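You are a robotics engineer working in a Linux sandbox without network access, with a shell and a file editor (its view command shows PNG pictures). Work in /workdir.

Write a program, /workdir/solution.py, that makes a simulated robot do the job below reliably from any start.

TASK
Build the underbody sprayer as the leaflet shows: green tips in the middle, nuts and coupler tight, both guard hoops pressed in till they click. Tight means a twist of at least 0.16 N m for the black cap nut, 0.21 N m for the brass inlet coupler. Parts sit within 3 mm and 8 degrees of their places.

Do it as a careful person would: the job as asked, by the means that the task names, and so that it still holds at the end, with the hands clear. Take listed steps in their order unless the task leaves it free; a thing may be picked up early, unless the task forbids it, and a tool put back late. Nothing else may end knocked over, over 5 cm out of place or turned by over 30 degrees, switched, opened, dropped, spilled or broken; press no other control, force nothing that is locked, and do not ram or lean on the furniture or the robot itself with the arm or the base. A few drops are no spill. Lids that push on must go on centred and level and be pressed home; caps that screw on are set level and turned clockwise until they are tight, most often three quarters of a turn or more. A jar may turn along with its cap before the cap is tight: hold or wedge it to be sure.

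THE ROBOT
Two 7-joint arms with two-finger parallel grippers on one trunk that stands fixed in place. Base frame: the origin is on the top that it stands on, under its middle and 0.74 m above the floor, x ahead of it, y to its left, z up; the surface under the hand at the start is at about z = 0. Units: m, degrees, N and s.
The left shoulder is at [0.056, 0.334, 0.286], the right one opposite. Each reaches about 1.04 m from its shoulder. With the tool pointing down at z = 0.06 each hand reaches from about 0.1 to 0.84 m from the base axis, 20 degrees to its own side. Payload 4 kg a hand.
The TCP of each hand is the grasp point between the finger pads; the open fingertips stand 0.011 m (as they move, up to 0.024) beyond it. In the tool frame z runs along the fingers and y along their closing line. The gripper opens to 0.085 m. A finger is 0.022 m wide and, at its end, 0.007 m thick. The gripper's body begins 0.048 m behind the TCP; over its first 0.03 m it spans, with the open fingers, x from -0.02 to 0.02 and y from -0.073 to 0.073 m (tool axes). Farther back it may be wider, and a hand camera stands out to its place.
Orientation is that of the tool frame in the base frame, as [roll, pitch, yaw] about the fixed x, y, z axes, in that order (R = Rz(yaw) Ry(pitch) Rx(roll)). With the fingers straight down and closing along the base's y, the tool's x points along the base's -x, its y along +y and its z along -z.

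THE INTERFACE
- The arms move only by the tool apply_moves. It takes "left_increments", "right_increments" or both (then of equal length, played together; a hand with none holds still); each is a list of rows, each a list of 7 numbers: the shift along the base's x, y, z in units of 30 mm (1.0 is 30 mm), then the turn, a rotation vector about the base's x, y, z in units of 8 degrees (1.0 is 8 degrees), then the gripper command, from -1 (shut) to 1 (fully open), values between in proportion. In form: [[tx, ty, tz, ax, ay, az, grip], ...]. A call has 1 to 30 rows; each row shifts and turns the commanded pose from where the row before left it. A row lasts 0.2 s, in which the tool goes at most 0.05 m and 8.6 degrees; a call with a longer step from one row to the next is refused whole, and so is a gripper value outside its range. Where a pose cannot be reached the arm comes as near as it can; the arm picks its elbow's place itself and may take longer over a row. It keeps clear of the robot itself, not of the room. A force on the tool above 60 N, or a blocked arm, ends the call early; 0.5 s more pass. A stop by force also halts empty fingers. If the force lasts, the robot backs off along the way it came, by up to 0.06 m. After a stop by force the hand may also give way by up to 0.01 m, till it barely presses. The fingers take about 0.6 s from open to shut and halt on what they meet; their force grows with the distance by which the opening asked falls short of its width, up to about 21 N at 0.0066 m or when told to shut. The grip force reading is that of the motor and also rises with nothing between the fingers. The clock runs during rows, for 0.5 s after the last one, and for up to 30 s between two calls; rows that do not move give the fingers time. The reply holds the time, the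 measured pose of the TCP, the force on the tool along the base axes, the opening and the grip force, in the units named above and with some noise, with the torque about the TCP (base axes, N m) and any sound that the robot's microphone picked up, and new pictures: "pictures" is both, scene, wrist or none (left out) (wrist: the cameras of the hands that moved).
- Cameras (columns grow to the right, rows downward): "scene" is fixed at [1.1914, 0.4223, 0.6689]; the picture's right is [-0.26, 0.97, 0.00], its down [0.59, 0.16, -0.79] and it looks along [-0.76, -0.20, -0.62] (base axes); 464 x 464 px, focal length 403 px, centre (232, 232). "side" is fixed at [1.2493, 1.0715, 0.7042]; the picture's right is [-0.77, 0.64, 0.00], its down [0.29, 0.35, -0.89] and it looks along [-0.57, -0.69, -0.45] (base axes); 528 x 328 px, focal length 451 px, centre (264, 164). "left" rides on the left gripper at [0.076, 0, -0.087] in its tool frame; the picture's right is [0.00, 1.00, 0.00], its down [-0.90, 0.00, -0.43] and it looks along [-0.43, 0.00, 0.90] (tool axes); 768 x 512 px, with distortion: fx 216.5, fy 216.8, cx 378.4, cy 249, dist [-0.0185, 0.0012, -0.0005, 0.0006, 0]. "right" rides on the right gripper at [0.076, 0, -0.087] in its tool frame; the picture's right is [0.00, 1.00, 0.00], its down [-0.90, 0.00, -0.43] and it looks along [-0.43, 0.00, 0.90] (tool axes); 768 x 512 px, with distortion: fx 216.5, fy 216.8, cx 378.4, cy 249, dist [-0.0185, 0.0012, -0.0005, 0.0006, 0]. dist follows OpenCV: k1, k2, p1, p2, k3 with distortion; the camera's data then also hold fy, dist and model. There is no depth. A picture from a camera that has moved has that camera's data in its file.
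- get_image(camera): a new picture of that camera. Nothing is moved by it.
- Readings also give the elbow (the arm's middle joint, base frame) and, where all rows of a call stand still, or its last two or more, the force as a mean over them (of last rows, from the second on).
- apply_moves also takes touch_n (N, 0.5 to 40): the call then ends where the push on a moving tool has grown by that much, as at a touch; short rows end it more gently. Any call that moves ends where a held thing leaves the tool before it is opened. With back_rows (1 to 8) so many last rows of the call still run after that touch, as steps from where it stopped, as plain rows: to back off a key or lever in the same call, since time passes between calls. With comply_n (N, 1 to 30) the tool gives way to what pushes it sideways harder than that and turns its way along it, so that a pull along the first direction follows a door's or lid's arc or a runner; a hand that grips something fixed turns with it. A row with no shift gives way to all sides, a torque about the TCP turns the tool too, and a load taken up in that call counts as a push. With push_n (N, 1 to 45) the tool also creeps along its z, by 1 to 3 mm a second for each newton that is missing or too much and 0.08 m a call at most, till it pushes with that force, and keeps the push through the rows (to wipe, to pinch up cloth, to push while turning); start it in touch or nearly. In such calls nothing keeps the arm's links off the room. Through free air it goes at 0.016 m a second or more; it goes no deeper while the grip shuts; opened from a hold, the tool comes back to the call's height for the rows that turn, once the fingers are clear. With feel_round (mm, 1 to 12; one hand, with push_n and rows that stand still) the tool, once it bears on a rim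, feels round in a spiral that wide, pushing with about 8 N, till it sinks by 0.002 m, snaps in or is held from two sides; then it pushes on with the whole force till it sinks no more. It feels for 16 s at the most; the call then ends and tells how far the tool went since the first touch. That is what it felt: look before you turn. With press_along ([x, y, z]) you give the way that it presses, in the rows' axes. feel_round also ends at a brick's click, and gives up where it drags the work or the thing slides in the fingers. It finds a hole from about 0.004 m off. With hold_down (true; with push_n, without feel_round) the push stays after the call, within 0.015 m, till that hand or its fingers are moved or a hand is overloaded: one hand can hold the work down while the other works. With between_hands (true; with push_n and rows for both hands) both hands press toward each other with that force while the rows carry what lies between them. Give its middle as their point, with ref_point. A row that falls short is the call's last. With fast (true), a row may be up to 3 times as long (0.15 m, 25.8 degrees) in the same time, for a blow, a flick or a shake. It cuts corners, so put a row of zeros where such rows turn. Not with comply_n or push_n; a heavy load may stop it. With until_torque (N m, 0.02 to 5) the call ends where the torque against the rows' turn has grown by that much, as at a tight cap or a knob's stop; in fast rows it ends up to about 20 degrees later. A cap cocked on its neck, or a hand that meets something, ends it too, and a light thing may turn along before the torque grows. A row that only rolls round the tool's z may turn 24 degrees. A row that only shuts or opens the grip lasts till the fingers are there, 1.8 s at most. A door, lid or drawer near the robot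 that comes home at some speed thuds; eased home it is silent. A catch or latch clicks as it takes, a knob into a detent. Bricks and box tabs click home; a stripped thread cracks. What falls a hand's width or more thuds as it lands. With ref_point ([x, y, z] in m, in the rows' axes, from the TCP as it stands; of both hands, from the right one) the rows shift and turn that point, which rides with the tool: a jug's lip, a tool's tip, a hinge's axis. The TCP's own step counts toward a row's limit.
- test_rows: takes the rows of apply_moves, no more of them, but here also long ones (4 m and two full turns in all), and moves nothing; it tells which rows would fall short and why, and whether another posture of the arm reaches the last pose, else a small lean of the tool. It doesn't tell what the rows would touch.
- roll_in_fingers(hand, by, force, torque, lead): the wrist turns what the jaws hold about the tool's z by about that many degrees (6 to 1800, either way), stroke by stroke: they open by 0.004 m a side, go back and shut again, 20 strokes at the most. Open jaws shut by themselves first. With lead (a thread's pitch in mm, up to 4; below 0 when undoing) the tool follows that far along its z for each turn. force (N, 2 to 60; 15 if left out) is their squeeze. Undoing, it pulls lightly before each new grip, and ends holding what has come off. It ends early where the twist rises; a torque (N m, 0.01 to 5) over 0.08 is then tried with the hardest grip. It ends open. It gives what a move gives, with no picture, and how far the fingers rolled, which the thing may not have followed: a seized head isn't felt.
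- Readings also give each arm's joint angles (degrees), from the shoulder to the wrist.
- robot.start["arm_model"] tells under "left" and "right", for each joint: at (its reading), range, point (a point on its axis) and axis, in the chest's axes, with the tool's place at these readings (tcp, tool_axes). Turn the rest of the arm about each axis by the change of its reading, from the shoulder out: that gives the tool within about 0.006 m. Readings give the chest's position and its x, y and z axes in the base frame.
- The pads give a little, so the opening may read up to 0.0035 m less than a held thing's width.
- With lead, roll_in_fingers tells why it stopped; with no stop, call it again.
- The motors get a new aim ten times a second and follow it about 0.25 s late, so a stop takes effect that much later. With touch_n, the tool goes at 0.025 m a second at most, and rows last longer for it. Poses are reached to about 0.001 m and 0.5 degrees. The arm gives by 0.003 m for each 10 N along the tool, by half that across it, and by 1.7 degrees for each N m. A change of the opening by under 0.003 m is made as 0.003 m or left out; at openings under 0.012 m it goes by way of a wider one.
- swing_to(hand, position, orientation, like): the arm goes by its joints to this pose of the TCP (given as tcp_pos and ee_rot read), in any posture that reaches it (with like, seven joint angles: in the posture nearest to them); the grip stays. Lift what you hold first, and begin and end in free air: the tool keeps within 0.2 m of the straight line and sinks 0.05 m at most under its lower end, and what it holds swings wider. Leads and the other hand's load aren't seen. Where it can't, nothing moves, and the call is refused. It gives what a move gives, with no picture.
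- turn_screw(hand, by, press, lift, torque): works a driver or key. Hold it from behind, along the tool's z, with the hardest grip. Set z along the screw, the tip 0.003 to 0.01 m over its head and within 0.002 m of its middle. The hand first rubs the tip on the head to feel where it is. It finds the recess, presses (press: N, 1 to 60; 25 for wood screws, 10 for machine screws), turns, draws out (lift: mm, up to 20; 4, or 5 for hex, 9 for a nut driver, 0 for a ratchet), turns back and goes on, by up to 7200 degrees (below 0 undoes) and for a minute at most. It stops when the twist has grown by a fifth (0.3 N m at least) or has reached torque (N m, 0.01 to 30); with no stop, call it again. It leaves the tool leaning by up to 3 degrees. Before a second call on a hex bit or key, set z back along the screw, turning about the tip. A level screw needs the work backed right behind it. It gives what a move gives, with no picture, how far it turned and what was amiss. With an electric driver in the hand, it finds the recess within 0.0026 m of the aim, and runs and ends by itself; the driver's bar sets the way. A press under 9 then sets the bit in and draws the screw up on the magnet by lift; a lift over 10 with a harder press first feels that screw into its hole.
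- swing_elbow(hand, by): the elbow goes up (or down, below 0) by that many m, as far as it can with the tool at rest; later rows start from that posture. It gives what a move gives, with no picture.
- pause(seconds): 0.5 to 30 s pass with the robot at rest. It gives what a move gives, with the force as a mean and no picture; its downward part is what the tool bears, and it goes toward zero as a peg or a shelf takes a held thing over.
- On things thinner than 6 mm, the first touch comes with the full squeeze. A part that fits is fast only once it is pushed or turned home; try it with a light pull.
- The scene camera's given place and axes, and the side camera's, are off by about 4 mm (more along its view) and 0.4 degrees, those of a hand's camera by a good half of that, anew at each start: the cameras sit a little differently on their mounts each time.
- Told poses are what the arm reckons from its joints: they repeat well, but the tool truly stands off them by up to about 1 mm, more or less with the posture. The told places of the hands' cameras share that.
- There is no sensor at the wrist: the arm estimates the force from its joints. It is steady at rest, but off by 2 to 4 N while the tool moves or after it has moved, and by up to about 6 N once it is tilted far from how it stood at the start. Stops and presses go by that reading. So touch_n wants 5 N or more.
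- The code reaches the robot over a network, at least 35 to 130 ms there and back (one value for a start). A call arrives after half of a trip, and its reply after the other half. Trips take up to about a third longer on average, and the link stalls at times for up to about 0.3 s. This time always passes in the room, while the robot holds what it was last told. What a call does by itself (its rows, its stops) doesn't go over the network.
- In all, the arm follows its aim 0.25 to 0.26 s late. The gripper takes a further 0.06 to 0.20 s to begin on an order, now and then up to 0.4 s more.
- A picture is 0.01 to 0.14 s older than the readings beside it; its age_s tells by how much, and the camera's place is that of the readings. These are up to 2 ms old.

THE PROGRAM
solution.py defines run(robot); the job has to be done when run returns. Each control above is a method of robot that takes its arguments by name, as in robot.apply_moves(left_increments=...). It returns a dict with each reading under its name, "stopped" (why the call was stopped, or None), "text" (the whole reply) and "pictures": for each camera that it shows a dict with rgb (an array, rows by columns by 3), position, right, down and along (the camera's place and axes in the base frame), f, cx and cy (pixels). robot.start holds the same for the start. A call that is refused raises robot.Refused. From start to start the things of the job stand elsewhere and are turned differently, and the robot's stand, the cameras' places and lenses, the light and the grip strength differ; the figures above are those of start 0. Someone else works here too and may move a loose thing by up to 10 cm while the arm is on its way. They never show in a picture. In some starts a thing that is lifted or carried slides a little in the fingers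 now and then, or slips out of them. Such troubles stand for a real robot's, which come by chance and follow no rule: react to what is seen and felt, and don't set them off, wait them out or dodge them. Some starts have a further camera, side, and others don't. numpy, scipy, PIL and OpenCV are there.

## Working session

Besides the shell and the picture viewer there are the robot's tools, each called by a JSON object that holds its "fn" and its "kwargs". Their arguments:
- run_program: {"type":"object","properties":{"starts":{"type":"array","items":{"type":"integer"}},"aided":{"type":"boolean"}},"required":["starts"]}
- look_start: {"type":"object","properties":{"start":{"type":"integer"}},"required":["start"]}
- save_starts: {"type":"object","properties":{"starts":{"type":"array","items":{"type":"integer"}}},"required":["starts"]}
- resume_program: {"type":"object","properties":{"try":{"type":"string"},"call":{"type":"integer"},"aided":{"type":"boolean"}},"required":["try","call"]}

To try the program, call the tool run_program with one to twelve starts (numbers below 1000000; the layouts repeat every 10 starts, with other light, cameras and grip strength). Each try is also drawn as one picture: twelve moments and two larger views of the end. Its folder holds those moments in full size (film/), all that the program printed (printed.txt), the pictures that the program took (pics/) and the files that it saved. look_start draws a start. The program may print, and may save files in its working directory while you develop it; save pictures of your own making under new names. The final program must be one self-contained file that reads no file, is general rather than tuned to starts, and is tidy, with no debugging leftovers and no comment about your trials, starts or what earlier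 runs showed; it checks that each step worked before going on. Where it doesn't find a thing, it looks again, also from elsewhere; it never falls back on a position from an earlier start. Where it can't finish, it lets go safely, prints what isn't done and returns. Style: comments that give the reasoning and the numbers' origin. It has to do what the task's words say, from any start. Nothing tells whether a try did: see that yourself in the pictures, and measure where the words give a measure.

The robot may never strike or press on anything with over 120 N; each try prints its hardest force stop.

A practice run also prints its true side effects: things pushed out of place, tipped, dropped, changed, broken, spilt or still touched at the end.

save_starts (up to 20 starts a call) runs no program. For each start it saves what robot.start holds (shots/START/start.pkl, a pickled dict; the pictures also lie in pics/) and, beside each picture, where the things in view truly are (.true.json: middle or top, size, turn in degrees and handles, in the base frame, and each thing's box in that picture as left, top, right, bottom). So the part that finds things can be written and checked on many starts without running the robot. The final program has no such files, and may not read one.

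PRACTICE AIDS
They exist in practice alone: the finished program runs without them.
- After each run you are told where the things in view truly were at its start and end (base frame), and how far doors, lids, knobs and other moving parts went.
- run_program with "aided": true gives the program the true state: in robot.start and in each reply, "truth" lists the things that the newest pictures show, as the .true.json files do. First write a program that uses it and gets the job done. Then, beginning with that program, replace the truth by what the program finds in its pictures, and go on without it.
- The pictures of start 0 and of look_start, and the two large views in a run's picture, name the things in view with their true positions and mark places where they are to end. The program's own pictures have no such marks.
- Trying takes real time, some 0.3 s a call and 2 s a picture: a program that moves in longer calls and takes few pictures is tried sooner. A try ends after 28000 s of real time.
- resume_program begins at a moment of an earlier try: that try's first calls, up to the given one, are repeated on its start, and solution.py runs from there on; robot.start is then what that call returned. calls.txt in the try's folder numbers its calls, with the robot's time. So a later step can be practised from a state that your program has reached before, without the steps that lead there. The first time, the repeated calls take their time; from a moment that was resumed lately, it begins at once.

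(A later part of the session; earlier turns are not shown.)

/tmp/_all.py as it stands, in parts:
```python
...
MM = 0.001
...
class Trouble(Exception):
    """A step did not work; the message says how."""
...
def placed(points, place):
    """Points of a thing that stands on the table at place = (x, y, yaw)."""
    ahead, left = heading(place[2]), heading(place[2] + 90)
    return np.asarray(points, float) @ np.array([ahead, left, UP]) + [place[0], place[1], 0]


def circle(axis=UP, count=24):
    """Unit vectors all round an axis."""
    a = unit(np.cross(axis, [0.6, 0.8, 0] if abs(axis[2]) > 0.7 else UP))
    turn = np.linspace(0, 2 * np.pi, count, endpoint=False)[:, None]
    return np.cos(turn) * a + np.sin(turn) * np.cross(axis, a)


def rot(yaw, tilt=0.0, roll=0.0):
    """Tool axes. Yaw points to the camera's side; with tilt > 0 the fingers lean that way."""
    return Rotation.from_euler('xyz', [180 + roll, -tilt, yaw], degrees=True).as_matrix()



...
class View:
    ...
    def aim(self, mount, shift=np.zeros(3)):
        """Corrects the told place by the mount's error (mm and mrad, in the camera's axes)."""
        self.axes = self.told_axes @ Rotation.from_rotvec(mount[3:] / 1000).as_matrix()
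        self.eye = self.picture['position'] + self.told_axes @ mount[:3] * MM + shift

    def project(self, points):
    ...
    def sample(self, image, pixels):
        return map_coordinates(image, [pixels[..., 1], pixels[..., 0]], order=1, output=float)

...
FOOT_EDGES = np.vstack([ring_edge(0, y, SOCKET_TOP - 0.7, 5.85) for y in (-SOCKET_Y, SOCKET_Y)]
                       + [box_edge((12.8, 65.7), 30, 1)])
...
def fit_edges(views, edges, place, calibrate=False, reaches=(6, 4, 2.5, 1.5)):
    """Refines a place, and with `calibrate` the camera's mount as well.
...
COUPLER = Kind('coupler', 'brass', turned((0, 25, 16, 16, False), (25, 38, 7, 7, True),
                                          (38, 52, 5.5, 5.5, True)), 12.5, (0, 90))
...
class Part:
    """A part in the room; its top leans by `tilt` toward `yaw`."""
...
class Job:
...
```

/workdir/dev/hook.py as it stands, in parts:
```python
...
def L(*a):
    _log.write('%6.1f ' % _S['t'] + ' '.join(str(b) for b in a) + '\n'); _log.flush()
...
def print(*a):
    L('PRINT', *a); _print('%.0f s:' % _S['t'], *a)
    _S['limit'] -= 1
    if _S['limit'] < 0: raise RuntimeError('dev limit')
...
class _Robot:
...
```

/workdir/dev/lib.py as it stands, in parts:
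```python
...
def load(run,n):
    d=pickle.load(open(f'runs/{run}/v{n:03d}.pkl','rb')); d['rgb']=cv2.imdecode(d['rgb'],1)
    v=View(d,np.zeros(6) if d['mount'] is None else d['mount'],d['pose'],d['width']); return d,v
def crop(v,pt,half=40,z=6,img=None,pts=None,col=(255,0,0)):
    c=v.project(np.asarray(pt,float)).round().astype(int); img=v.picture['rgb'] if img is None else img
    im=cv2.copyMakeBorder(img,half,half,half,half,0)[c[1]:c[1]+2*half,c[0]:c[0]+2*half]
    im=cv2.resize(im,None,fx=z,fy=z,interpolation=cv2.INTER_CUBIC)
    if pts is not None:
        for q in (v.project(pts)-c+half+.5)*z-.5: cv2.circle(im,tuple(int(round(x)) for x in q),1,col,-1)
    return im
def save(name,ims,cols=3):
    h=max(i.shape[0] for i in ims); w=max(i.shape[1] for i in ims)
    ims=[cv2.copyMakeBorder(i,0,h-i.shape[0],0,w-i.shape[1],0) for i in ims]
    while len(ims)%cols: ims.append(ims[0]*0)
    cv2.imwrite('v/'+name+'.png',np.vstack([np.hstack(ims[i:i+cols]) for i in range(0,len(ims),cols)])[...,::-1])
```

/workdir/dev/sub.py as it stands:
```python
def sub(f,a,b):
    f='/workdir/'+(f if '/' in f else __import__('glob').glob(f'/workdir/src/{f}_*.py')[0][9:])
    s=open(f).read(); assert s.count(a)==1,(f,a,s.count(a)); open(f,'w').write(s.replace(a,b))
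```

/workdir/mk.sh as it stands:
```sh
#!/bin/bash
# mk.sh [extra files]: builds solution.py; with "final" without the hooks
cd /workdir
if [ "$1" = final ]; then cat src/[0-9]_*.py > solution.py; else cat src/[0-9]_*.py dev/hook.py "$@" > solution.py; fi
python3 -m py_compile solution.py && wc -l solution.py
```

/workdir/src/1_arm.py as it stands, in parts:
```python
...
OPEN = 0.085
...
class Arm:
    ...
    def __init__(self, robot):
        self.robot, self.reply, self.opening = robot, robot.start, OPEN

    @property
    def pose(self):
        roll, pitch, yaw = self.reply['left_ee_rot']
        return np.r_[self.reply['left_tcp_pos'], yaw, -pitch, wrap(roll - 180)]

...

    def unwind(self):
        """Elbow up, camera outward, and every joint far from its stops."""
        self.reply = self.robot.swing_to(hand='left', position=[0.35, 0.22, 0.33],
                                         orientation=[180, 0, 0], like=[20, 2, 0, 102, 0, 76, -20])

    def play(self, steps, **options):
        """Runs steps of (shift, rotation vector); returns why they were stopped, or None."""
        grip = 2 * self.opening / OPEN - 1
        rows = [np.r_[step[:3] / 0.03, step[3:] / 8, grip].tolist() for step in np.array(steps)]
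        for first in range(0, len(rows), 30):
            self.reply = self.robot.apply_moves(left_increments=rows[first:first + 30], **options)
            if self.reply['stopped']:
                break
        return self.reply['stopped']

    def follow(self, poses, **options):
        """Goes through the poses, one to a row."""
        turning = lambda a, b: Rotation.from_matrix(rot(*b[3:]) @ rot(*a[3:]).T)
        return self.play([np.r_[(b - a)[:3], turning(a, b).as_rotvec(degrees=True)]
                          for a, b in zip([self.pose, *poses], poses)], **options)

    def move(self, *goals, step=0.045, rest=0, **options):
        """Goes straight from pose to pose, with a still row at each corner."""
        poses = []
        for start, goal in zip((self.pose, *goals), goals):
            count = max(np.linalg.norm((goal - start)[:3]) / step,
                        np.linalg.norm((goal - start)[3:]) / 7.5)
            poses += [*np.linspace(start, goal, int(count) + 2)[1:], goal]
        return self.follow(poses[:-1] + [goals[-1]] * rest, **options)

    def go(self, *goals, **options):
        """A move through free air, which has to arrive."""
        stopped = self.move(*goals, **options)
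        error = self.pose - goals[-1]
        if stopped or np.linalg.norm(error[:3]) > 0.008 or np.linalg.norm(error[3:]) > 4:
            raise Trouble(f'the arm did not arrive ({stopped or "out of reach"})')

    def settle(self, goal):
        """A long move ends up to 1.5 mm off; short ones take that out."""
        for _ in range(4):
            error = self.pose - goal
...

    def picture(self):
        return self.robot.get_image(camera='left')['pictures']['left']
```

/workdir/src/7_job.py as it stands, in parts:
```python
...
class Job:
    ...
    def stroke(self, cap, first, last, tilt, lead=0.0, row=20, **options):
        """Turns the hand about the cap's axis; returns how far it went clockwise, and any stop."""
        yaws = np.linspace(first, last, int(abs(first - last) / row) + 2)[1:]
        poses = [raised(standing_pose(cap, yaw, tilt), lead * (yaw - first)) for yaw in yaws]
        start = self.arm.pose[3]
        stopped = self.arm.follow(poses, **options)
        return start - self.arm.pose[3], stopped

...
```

```bash
cd /workdir && python3 - <<'EOF'
exec(open('/workdir/dev/sub.py').read())
sub('1','''        self.robot, self.reply, self.opening = robot, robot.start, OPEN
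''','''        self.robot, self.reply, self.opening = robot, robot.start, OPEN
        self.aim = self.pose   # rows add to the commanded pose, so that is kept track of
''')
s=open('/workdir/src/1_arm.py').read()
a=s.index('    def unwind(self):'); b=s.index('    def picture(self):')
s=s[:a]+'''    def unwind(self):
        """Elbow up, camera outward, and every joint far from its stops."""
        self.reply = self.robot.swing_to(hand='left', position=[0.35, 0.22, 0.33],
                                         orientation=[180, 0, 0], like=[20, 2, 0, 102, 0, 76, -20])
        self.aim = self.pose

    def follow(self, poses, **options):
        """Goes through the poses, one to a row; returns why that was stopped, or None."""
        rows = []
        for a, b in zip([self.aim, *poses], poses):
            turn = Rotation.from_matrix(rot(*b[3:]) @ rot(*a[3:]).T).as_rotvec(degrees=True)
            rows.append(np.r_[(b - a)[:3] / 0.03, turn / 8, 2 * self.opening / OPEN - 1].tolist())
        for first in range(0, len(rows), 30):
            self.reply = self.robot.apply_moves(left_increments=rows[first:first + 30], **options)
            if self.reply['stopped']:
                break
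        self.aim = self.pose if self.reply['stopped'] or 'push_n' in options else poses[-1]
        return self.reply['stopped']

    def move(self, *goals, step=0.045, rest=0, **options):
        """Goes straight from pose to pose, with a still row at each corner."""
        poses = []
        for start, goal in zip((self.aim, *goals), goals):
            count = max(np.linalg.norm((goal - start)[:3]) / step,
                        np.linalg.norm((goal - start)[3:]) / 7.5)
            poses += [*np.linspace(start, goal, int(count) + 2)[1:], goal]
        return self.follow(poses[:-1] + [goals[-1]] * rest, **options)

    def go(self, *goals, **options):
        """A move through free air, which has to arrive."""
        stopped = self.move(*goals, **options)
        error = self.pose - goals[-1]
        if stopped or np.linalg.norm(error[:3]) > 0.008 or np.linalg.norm(error[3:]) > 4:
            self.aim = self.pose
            raise Trouble(f'the arm did not arrive ({stopped or "out of reach"})')
        self.aim = self.aim + error / 3   # evens out what a stop left unknown, but not the scatter

    def grip(self, opening):
        self.opening = opening
        return self.follow([self.aim])

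'''+s[b:]
open('/workdir/src/1_arm.py','w').write(s)
sub('7','''        start = self.arm.pose[3]
        stopped = self.arm.follow(poses, **options)''','''        start = self.arm.pose[3]
        stopped = self.arm.follow(poses, **options)''')
EOF
cat > dev/x_coupler.py <<'EOF'
def run(robot):
    r=_Robot(robot); job=Job(r); arm=job.arm; arm.opening=0
    def T(tag=''):
        q=r.get_image(camera='left')
        L('TRUTH',tag,[(t['centre'],t['yaw']) for t in q['truth'] if 'coupler' in t['name'] or 'bar' in t['name']] )
    def P(yaw,z): return np.r_[cap.middle[:2],z,yaw,0,0]
    def turn(a,z,**k):
        return arm.follow([P(y,z) for y in np.linspace(arm.aim[3],a,int(abs(a-arm.aim[3])/20)+2)[1:]],fast=True,**k)
    try:
        cap=Part(COUPLER,np.array([.3896,.1642,.0835]),179.)
        arm.move(P(52,.098),step=.0012,touch_n=6)
        arm.follow([P(y,arm.aim[2]) for y in np.arange(45,-61,-7.5)],push_n=5); T('pressed')
        z=.099
        for i in range(9):
            arm.grip(.041); turn(52,z); arm.grip(0); w=arm.width; turn(-83,z-.0007); z-=.0006
            T('stroke %d w %.1f %.1f'%(i,w*1000,arm.width*1000))
        for z in .100,.091:
          for p in 0,5,10,15,20,25:
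            arm.grip(.041); turn(30-p,z); arm.grip(0); out=[(arm.width*1000,arm.twist)]
            for k in (1,2,3,4.5,6,9,15):
                arm.follow([P(30-p-k,z)]); out.append((arm.width*1000,arm.twist))
            L('PHASE z',z,p,'  '.join('%.1f %5.2f'%o for o in out))
          T('phases')
        arm.grip(.041); arm.go(P(0,.2)); a=arm.aim.copy()
        arm.move(np.r_[.9,.16,.3,0,0,0]); L(arm.reply['text'][-400:]); arm.move(a)
    except Exception:
        L(_tb.format_exc())
EOF
./mk.sh dev/x_coupler.py
```

```text
1488 solution.py
```

{"fn": "resume_program", "kwargs": {"try": "010_start0", "call": 226, "aided": true}}

```text
start 0: the program ran to its end; ended at 523 s after 174 calls; force stops 0; side effects: none; picture: runs/012_start0/film.png
truly, at the start (base frame, m): spray bar middle [0.39, 0.21, 0.039], turned 179.0 degrees; blue strainer middle [0.767, 0.335, 0.016], turned 61.0 degrees; yellow spray tip middle [0.722, 0.274, 0.016], turned -90.0 degrees; blue strainer middle [0.665, 0.332, 0.016], turned 132.0 degrees; green spray tip middle [0.722, 0.222, 0.016], turned -90.0 degrees; blue strainer middle [0.776, 0.191, 0.02], turned -173.0 degrees; green spray tip middle [0.756, 0.086, 0.015], turned -4.0 degrees; blue strainer middle [0.765, 0.246, 0.02], turned 151.0 degrees; yellow spray tip middle [0.722, 0.17, 0.016], turned -90.0 degrees; red strainer middle [0.759, 0.003, 0.016], turned 93.0 degrees; black cap nut middle [0.666, 0.274, 0.017], turned -90.0 degrees; black cap nut middle [0.716, 0.338, 0.013], turned 39.0 degrees; black cap nut middle [0.651, 0.195, 0.017], turned -46.0 degrees; black cap nut middle [0.666, 0.118, 0.017], turned -90.0 degrees; brass inlet coupler middle [0.565, 0.037, 0.016], turned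 -64.0 degrees; orange guard hoop middle [0.137, 0.177, 0.053], turned -175.0 degrees
truly, at the end (base frame, m): spray bar middle [0.392, 0.211, 0.039], turned 177.0 degrees; yellow spray tip middle [0.722, 0.274, 0.016], turned -90.0 degrees; blue strainer middle [0.665, 0.332, 0.016], turned 132.0 degrees; green spray tip middle [0.722, 0.222, 0.016], turned -90.0 degrees; blue strainer middle [0.776, 0.191, 0.02], turned -173.0 degrees; green spray tip middle [0.756, 0.086, 0.015], turned -4.0 degrees; blue strainer middle [0.765, 0.246, 0.02], turned 151.0 degrees; yellow spray tip middle [0.261, 0.229, 0.091], turned -110.0 degrees; black cap nut middle [0.666, 0.274, 0.017], turned -90.0 degrees; black cap nut middle [0.716, 0.338, 0.013], turned 39.0 degrees; black cap nut middle [0.651, 0.195, 0.017], turned -46.0 degrees; black cap nut middle [0.261, 0.229, 0.081], turned -22.0 degrees; brass inlet coupler middle [0.39, 0.165, 0.091], turned 29.0 degrees; orange guard hoop middle [0.137, 0.177, 0.053], turned -175.0 degrees; orange guard hoop middle [0.087, 0.173, 0.053], turned -175.0 degrees; teal hoop tray middle [0.112, 0.175, 0.008], turned -175.0 degrees
```

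```bash
cd /workdir; grep "TRUTH\|PHASE" runs/012_start0/log.txt | cut -c1-200; tail -12 runs/012_start0/log.txt | cut -c1-420
```

```text
 348.9 TRUTH pressed [([0.39, 0.211, 0.039], 179.0), ([0.389, 0.165, 0.096], -66.0)]
 355.3 TRUTH stroke 0 w 31.9 31.9 [([0.39, 0.211, 0.039], 179.0), ([0.389, 0.165, 0.096], 159.0)]
 362.5 TRUTH stroke 1 w 31.2 31.2 [([0.391, 0.211, 0.039], 179.0), ([0.39, 0.165, 0.095], 23.0)]
 368.9 TRUTH stroke 2 w 31.9 31.9 [([0.391, 0.211, 0.039], 179.0), ([0.39, 0.165, 0.094], -113.0)]
 375.4 TRUTH stroke 3 w 31.7 31.7 [([0.391, 0.211, 0.039], 179.0), ([0.39, 0.165, 0.093], 112.0)]
 381.8 TRUTH stroke 4 w 31.9 31.9 [([0.391, 0.211, 0.039], 179.0), ([0.39, 0.165, 0.093], -23.0)]
 388.2 TRUTH stroke 5 w 30.7 30.7 [([0.391, 0.211, 0.039], 179.0), ([0.39, 0.165, 0.092], -159.0)]
 394.6 TRUTH stroke 6 w 31.9 31.9 [([0.391, 0.211, 0.039], 179.0), ([0.39, 0.165, 0.091], 66.0)]
 400.8 TRUTH stroke 7 w 31.7 31.9 [([0.391, 0.211, 0.039], 178.0), ([0.39, 0.165, 0.091], 33.0)]
 407.6 TRUTH stroke 8 w 31.7 31.7 [([0.392, 0.212, 0.039], 177.0), ([0.39, 0.166, 0.091], 31.0)]
 418.7 PHASE z 0.1 0 31.9  0.08  31.9  0.08  31.9  0.14  31.9  0.15  31.7  0.17  31.7  0.19  31.7  0.16  31.7  0.25
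 427.6 PHASE z 0.1 5 31.7  0.03  31.7  0.13  31.7  0.12  31.7  0.16  31.7  0.15  31.7  0.03  31.7  0.22  31.7  0.38
 435.9 PHASE z 0.1 10 31.7 -0.07  31.7  0.13  31.7  0.23  31.7  0.17  31.7  0.10  31.7  0.23  31.7  0.24  31.9  0.24
 444.2 PHASE z 0.1 15 31.7 -0.09  31.7  0.25  31.7  0.28  31.7  0.26  31.7  0.36  31.7  0.34  31.7  0.12  31.9  0.25
 453.1 PHASE z 0.1 20 31.7 -0.02  31.7  0.33  31.7  0.32  31.7  0.22  31.7  0.27  31.9  0.25  31.9  0.24  31.7  0.21
 461.4 PHASE z 0.1 25 31.9  0.10  31.9  0.29  31.9  0.26  31.9  0.21  31.9  0.17  31.9  0.17  31.9  0.17  31.7  0.06
 461.4 TRUTH phases [([0.392, 0.212, 0.039], 177.0), ([0.39, 0.166, 0.091], 30.0)]
 470.4 PHASE z 0.091 0 31.9  0.11  31.9  0.17  31.9  0.17  31.9  0.10  31.9  0.11  31.7  0.05  31.7  0.16  31.7  0.41
 478.9 PHASE z 0.091 5 31.7 -0.02  31.7  0.05  31.7  0.12  31.7  0.11  31.7  0.13  31.7  0.11  31.7  0.28  31.7  0.31
 487.5 PHASE z 0.091 10 31.7 -0.13  31.7  0.10  31.7  0.14  31.7  0.23  31.7  0.31  31.7  0.34  31.2  0.50  31.7  0.28
 495.9 PHASE z 0.091 15 31.7  0.10  31.7  0.33  31.7  0.39  31.2  0.50  31.2  0.36  31.7  0.36  31.7  0.30  31.9  0.12
 504.9 PHASE z 0.091 20 31.7  0.02  31.7  0.48  31.7  0.21  31.7  0.25  31.7  0.24  31.7  0.31  31.9  0.31  31.9  0.18
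 513.2 PHASE z 0.091 25 31.7  0.08  31.7  0.27  31.9  0.22  31.9  0.28  31.9  0.19  31.9  0.22  31.9  0.28  31.7  0.10
 513.2 TRUTH phases [([0.392, 0.211, 0.039], 177.0), ([0.39, 0.165, 0.091], 29.0)]
 518.6   #173 apply 12  p [716.2 161.2 263.6 -0.1 0.1 -0.4] F [0.4, 1.2, 2.9] Mz 0.02 w 41.3 J [14, 66, 14, 2, -14, 112, -14] ez 0.46  
 518.6 0, -0.1, 155.2]
right_ft_force: [2.0, -0.4, 0.1]
right_moment: [0.01, 0.22, -0.17]
right_grip_width: 0.0852
right_gripper_force: 0.0
right_joint angles: [21.4, -5.1, 1.3, 95.0, 0.1, 90.2, 135.1]
right_elbow: [0.0281, -0.3491, 0.7049]
left joints allow a turn about the tool's z of: [180.0, -160.0]
chest position: [0.0001, -0.0, 0.2857]
chest axes: [[1.0, 0.0, 0.0], [0.0, 1.0, 0.0], [0.0, 0.0, 1.0]]
 522.7   #174 apply 12  p [206.3 166.4 162.0 -0.2 0.3 -0.1] F [0.8, 0.2, 1.6] Mz -0.09 w 41.3 J [57, 1, 9, 137, 0, 41, -48] ez 0.71  
```

```bash
cd /workdir && grep -A3 "PUT orange" runs/010_start6/log.txt | head -5 | cut -c1-200;  grep "edges 80" runs/010_start6/log.txt; cat > /tmp/a.py <<'EOF'
exec(open('dev/lib.py').read())
print([t for t in load('010_start0',49)[0]['truth'] if 'hoop' in t['name']])
import re
L=open('runs/010_start6/log.txt').read().split('\n')
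ns=[int(L[i-k].split()[-1]) for i,l in enumerate(L) if 'edges 80' in l for k in (1,2) if 'VIEW' in L[i-k]]
ims=[]
for run,n in [('010_start0',45)]+[('010_start6',n) for n in ns[:2]]:
    d,v=load(run,n); pl=np.r_[placed([-.178,0,0],d['bar'])[:2],d['bar'][2]]
    pl2,_,sh=fit_edges([v],FOOT_EDGES,pl); print(n,pl,pl2,sh)
    ims.append(crop(v,np.r_[pl[:2],.04],half=110,z=3,pts=placed(FOOT_EDGES[:,:3],pl2)))
    for y in -45,45:
        c=placed([0,y*MM,.044],pl2); r=np.arange(3,13,.5)
        print((np.array([v.sample(v.light,v.project(c+circle(count=60)*x*MM)).mean() for x in r])*100).round().astype(int))
save('a',ims,3)
EOF
python3 /tmp/a.py
```

```text
 479.1 PUT orange hoop (-178, 0)
 483.6   #314 apply 19  p [598.8 145.9 187.3 -94.4 -7.1 -0.2] F [0.3, 0.7, -0.3] Mz -0.04 w 9.5 J [15, 44, -16, 66, 18, 75, 62] ez 0.59  
 483.6 VIEW 38
 483.6 INHAND orange hoop shift -1.6 0.4 0.0 score 0.77 inside 1.8 0.0 38.9
--
 483.6 edges 80 [  0.5925   0.0584 175.4594] share 0.30
 536.6 edges 80 [  0.5927   0.0598 176.0851] share 0.33
 583.6 edges 80 [  0.5931   0.0602 175.9513] share 0.31
 631.6 edges 80 [  0.5916   0.0604 177.2739] share 0.23
[{'name': 'orange guard hoop', 'centre': [0.137, 0.177, 0.053], 'size': [0.01, 0.103, 0.098], 'yaw': -175.0, 'tilt': 0, 'foot_top_z': [0.004, 0.102]}]
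45 [  0.57    0.204 178.215] [  0.569   0.203 177.251] 0.5384615384615384
[30 27 24 22 22 25 32 41 49 54 58 59 59 57 51 44 40 41 45 51]
[ 0  0  0  0  0  0  0  0  0  0  0  0  0  6 10 10 11 11  8  8]
38 [  0.592   0.059 175.654] [  0.593   0.058 175.459] 0.30434782608695654
[39 41 42 43 45 48 52 55 59 61 62 62 61 59 56 53 52 52 54 55]
[19 20 23 26 29 33 38 44 49 53 57 59 59 58 57 56 54 51 50 51]
47 [  0.593   0.059 175.635] [  0.593   0.06  176.085] 0.3269230769230769
[53 53 52 51 50 50 51 53 57 61 63 64 63 62 60 57 53 52 52 53]
[24 23 22 23 25 29 35 41 48 54 58 60 60 59 55 51 47 45 47 50]
```

View /workdir/v/a.png

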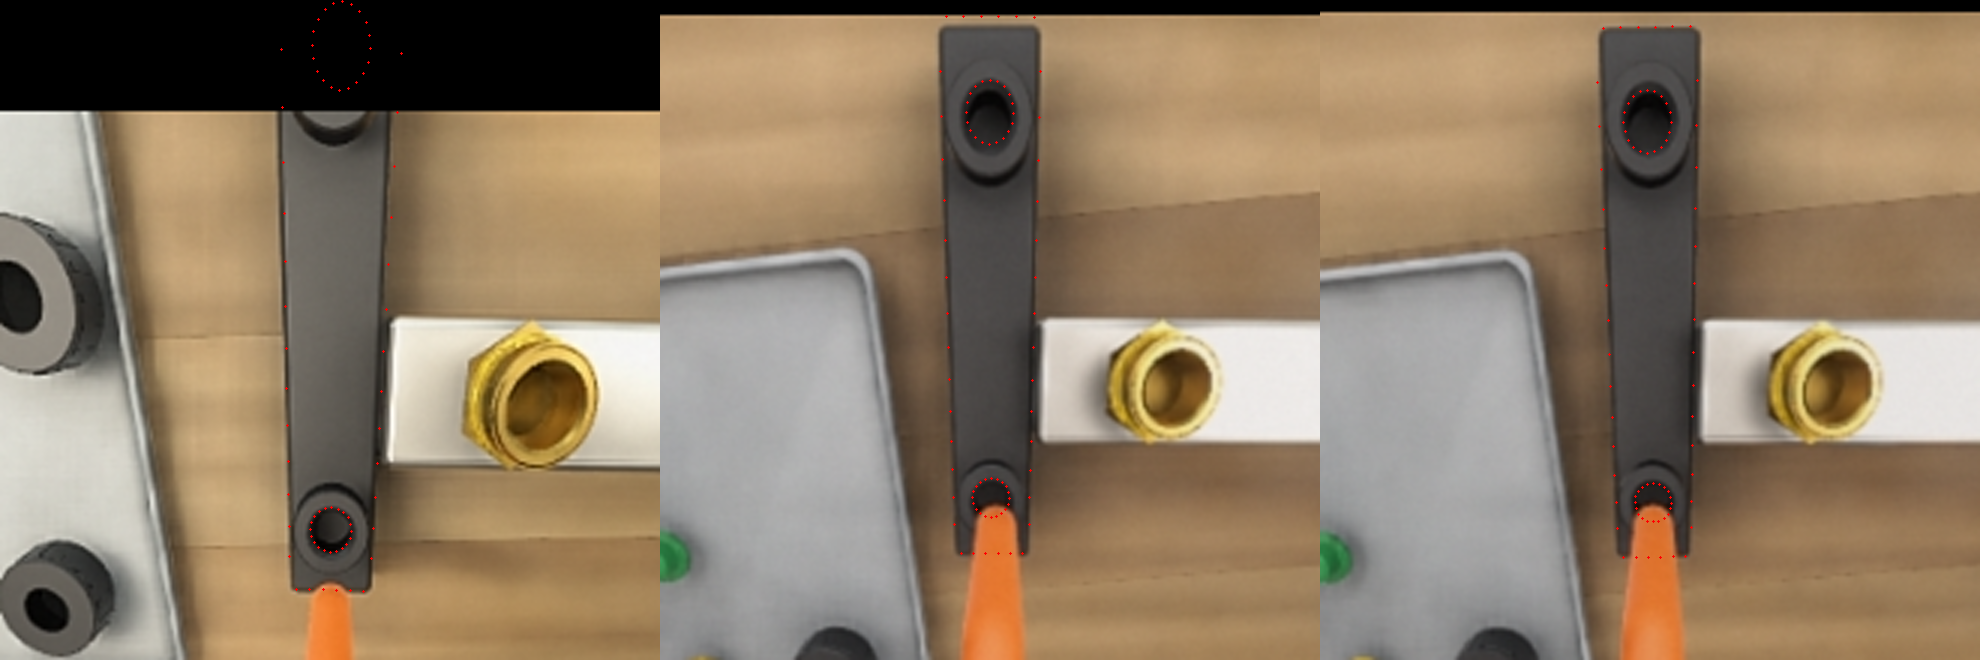

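```bash
cd /workdir; ls; ls dev src; wc -l src/*; cat mk.sh; cat src/0_head.py src/1_arm.py
```

```text
__pycache__
dev
mk.sh
pics
runs
shots
solution.py
src
start0
truth_list.py
v
dev:
a_arm_old.py
ba.py
col.py
e1.py
e2.py
e3.py
e4.py
e5.py
e6.py
fitbar.py
geo.py
hook.py
lg.sh
lib.py
lie.py
mont.py
mv.py
short.py
sub.py
t1.py
t2.py
t3.py
t_plan.py
x_coupler.py
xlib.py

src:
0_head.py
1_arm.py
2_view.py
3_fixtures.py
4_parts.py
5_bench.py
6_plan.py
7_job.py
   66 src/0_head.py
  156 src/1_arm.py
  114 src/2_view.py
  154 src/3_fixtures.py
  221 src/4_parts.py
  162 src/5_bench.py
  181 src/6_plan.py
  338 src/7_job.py
 1392 total
#!/bin/bash
# mk.sh [extra files]: builds solution.py; with "final" without the hooks
cd /workdir
if [ "$1" = final ]; then cat src/[0-9]_*.py > solution.py; else cat src/[0-9]_*.py dev/hook.py "$@" > solution.py; fi
python3 -m py_compile solution.py && wc -l solution.py
"""Builds the underbody sprayer: strainers, tips, nuts and coupler, guard hoops.

The left arm does all of it and sees through its hand camera. Every part is looked at from
straight above just before it is taken, every seat just before and after it is filled.
Lengths are in metres and angles in degrees; tables of sizes are in millimetres.
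"""
from dataclasses import dataclass, replace
from functools import lru_cache
from itertools import product

import cv2
import numpy as np
from scipy.ndimage import map_coordinates
from scipy.optimize import least_squares
from scipy.spatial.transform import Rotation

MM = 0.001
UP = np.array([0.0, 0.0, 1.0])


class Trouble(Exception):
    """A step did not work; the message says how."""


def wrap(angle):
    return (angle + 180) % 360 - 180


def heading(yaw):
    return np.array([np.cos(np.radians(yaw)), np.sin(np.radians(yaw)), 0.0])


def azimuth(vector):
    return np.degrees(np.arctan2(vector[1], vector[0]))


def unit(vector):
    return vector / np.linalg.norm(vector)


def apart(a, b):
    """Distance as seen from above."""
    return np.hypot(a[0] - b[0], a[1] - b[1])


def ramp(value, zero, one):
    return np.clip((value - zero) / (one - zero), 0, 1)


def placed(points, place):
    """Points of a thing that stands on the table at place = (x, y, yaw)."""
    ahead, left = heading(place[2]), heading(place[2] + 90)
    return np.asarray(points, float) @ np.array([ahead, left, UP]) + [place[0], place[1], 0]


def circle(axis=UP, count=24):
    """Unit vectors all round an axis."""
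    a = unit(np.cross(axis, [0.6, 0.8, 0] if abs(axis[2]) > 0.7 else UP))
    turn = np.linspace(0, 2 * np.pi, count, endpoint=False)[:, None]
    return np.cos(turn) * a + np.sin(turn) * np.cross(axis, a)


def rot(yaw, tilt=0.0, roll=0.0):
    """Tool axes. Yaw points to the camera's side; with tilt > 0 the fingers lean that way."""
    return Rotation.from_euler('xyz', [180 + roll, -tilt, yaw], degrees=True).as_matrix()



# ---------------------------------------------------------------- the arm
# A pose is (x, y, z, yaw, tilt, roll) of the TCP; see rot().

SHOULDER = np.array([0.062, 0.335, 0.286])     # this and the links' lengths: from the arm's model
UPPER_ARM, FOREARM, HAND = 0.421, 0.314, 0.3095
NEAREST, FARTHEST = 0.26, 0.715                # shoulder to wrist, short of the elbow's stops
CAMERA = np.array([0.076, 0.0, -0.087])
OPEN = 0.085


def make_pose(position, axes):
    roll, pitch, yaw = Rotation.from_matrix(axes).as_euler('xyz', degrees=True)
    return np.r_[position, yaw, -pitch, wrap(roll - 180)]


def raised(pose, by):
    return pose + np.r_[by * UP, 0, 0, 0]


def bearing(point):
    return azimuth(point[:3] - SHOULDER)


def wrist_and_elbow(pose):
    """The two joints' places, with the elbow as high as it goes."""
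    wrist = pose[:3] - HAND * rot(*pose[3:])[:, 2]
    span, way = np.linalg.norm(wrist - SHOULDER), unit(wrist - SHOULDER)
    along = (UPPER_ARM ** 2 - FOREARM ** 2 + span ** 2) / (2 * span)
    out = np.sqrt(max(UPPER_ARM ** 2 - along ** 2, 0))
    return wrist, SHOULDER + along * way + out * unit(UP - way * way[2])


def reachable(pose):
    """Keeps some 10 degrees from the stops of the wrist's bend, and 50 from those of its roll."""
    wrist, elbow = wrist_and_elbow(pose)
    bend = np.degrees(np.arccos(np.clip(unit(wrist - elbow) @ rot(*pose[3:])[:, 2], -1, 1)))
    return (NEAREST <= np.linalg.norm(wrist - SHOULDER) <= FARTHEST and 12 < bend < 108
            and apart(wrist, SHOULDER) > 0.11
            and abs(pose[3] - bearing(wrist)) <= 122 and abs(pose[3]) < 172)


def within_reach(pose):
    """The pose, drawn in if it is too far and raised if it is too near the shoulder."""
    pose = pose.copy()
    span = wrist_and_elbow(pose)[0] - SHOULDER
    level = np.hypot(span[0], span[1])
    if np.linalg.norm(span) > FARTHEST + 0.01:
        pose[:2] -= span[:2] * (1 - np.sqrt((FARTHEST + 0.01) ** 2 - span[2] ** 2) / level)
    elif np.linalg.norm(span) < NEAREST:
        pose[2] += np.sqrt(NEAREST ** 2 - level ** 2) - span[2]
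    return pose


def finger_reach(opening):
    """How far the fingertips stand beyond the TCP; they swing on links of 57 mm."""
    return 0.024 - 0.057 * (1 - np.sqrt(1 - ((opening / 2 - 0.005) / 0.057) ** 2))


@lru_cache
def hand_balls(opening, width):
    """The hand as balls (x, y, z, radius) in the tool's frame, while it shuts down to `width`."""
    half, tip = opening / 2 / MM, finger_reach(width) / MM
    balls = [(x, side * y, tip - back, 0) for side in (-1, 1) for back in (0, 6, 14, 24)
             for y in np.linspace(width / 2 / MM, half + 7 + back / 6, 4)
             for x in (-11, -5.5, 0, 5.5, 11)]
    balls += [(0, side * (half + y), z, radius) for side in (-1, 1)
              for y, z, radius in ((6, -10, 12), (12, -26, 15), (14, -44, 17), (10, -66, 22))]
    balls += [(0, y, -72, 26) for y in (-20, 0, 20)]
    balls += [(0, 0, z, 46) for z in range(-110, -320, -40)]
    balls += [(76, y, -97, 27) for y in (-8, 8)] + [(62, y, -165, 30) for y in (-25, 25)]
    return np.array(balls) * MM


class Arm:
    """The left arm."""

    def __init__(self, robot):
        self.robot, self.reply, self.opening = robot, robot.start, OPEN
        self.aim = self.pose   # rows add to the commanded pose, so that is kept track of

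    @property
    def pose(self):
        roll, pitch, yaw = self.reply['left_ee_rot']
        return np.r_[self.reply['left_tcp_pos'], yaw, -pitch, wrap(roll - 180)]

    @property
    def width(self):
        return self.reply['left_grip_width']

    @property
    def push(self):
        return self.reply['left_ft_force'][2]

    @property
    def twist(self):
        return self.reply['left_moment'][2]

    @property
    def clicked(self):
        heard = [line for line in self.reply['text'].splitlines() if line.startswith('heard')]
        return any(sound in line for line in heard for sound in ('snap', 'click'))

    def get_ready(self):
        """Lifts both hands over the leaflet, parks the right one and takes a roomy posture."""
        rows = {f'{hand}_increments': [[0, 0, (0.4 - self.reply[f'{hand}_tcp_pos'][2]) / 0.18,
                                        0, 0, 0, 1]] * 6 for hand in ('left', 'right')}
        self.robot.apply_moves(**rows)
        self.robot.swing_to(hand='right', position=[0.32, -0.234, 0.396],
                            orientation=[180, 0, 155], like=[20, -5, 0, 95, 0, 90, 135])
        self.unwind()

    def unwind(self):
        """Elbow up, camera outward, and every joint far from its stops."""
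        self.reply = self.robot.swing_to(hand='left', position=[0.35, 0.22, 0.33],
                                         orientation=[180, 0, 0], like=[20, 2, 0, 102, 0, 76, -20])
        self.aim = self.pose

    def follow(self, poses, **options):
        """Goes through the poses, one to a row; returns why that was stopped, or None."""
        rows = []
        for a, b in zip([self.aim, *poses], poses):
            turn = Rotation.from_matrix(rot(*b[3:]) @ rot(*a[3:]).T).as_rotvec(degrees=True)
            rows.append(np.r_[(b - a)[:3] / 0.03, turn / 8, 2 * self.opening / OPEN - 1].tolist())
        for first in range(0, len(rows), 30):
            self.reply = self.robot.apply_moves(left_increments=rows[first:first + 30], **options)
            if self.reply['stopped']:
                break
        self.aim = self.pose if self.reply['stopped'] or 'push_n' in options else poses[-1]
        return self.reply['stopped']

    def move(self, *goals, step=0.045, rest=0, **options):
        """Goes straight from pose to pose, with a still row at each corner."""
        poses = []
        for start, goal in zip((self.aim, *goals), goals):
            count = max(np.linalg.norm((goal - start)[:3]) / step,
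                        np.linalg.norm((goal - start)[3:]) / 7.5)
            poses += [*np.linspace(start, goal, int(count) + 2)[1:], goal]
        return self.follow(poses[:-1] + [goals[-1]] * rest, **options)

    def go(self, *goals, **options):
        """A move through free air, which has to arrive."""
        stopped = self.move(*goals, **options)
        error = self.pose - goals[-1]
        if stopped or np.linalg.norm(error[:3]) > 0.008 or np.linalg.norm(error[3:]) > 4:
            self.aim = self.pose
            raise Trouble(f'the arm did not arrive ({stopped or "out of reach"})')
        self.aim = self.aim + error / 3   # evens out what a stop left unknown, but not the scatter

    def grip(self, opening):
        self.opening = opening
        return self.follow([self.aim])

    def picture(self):
        return self.robot.get_image(camera='left')['pictures']['left']
```

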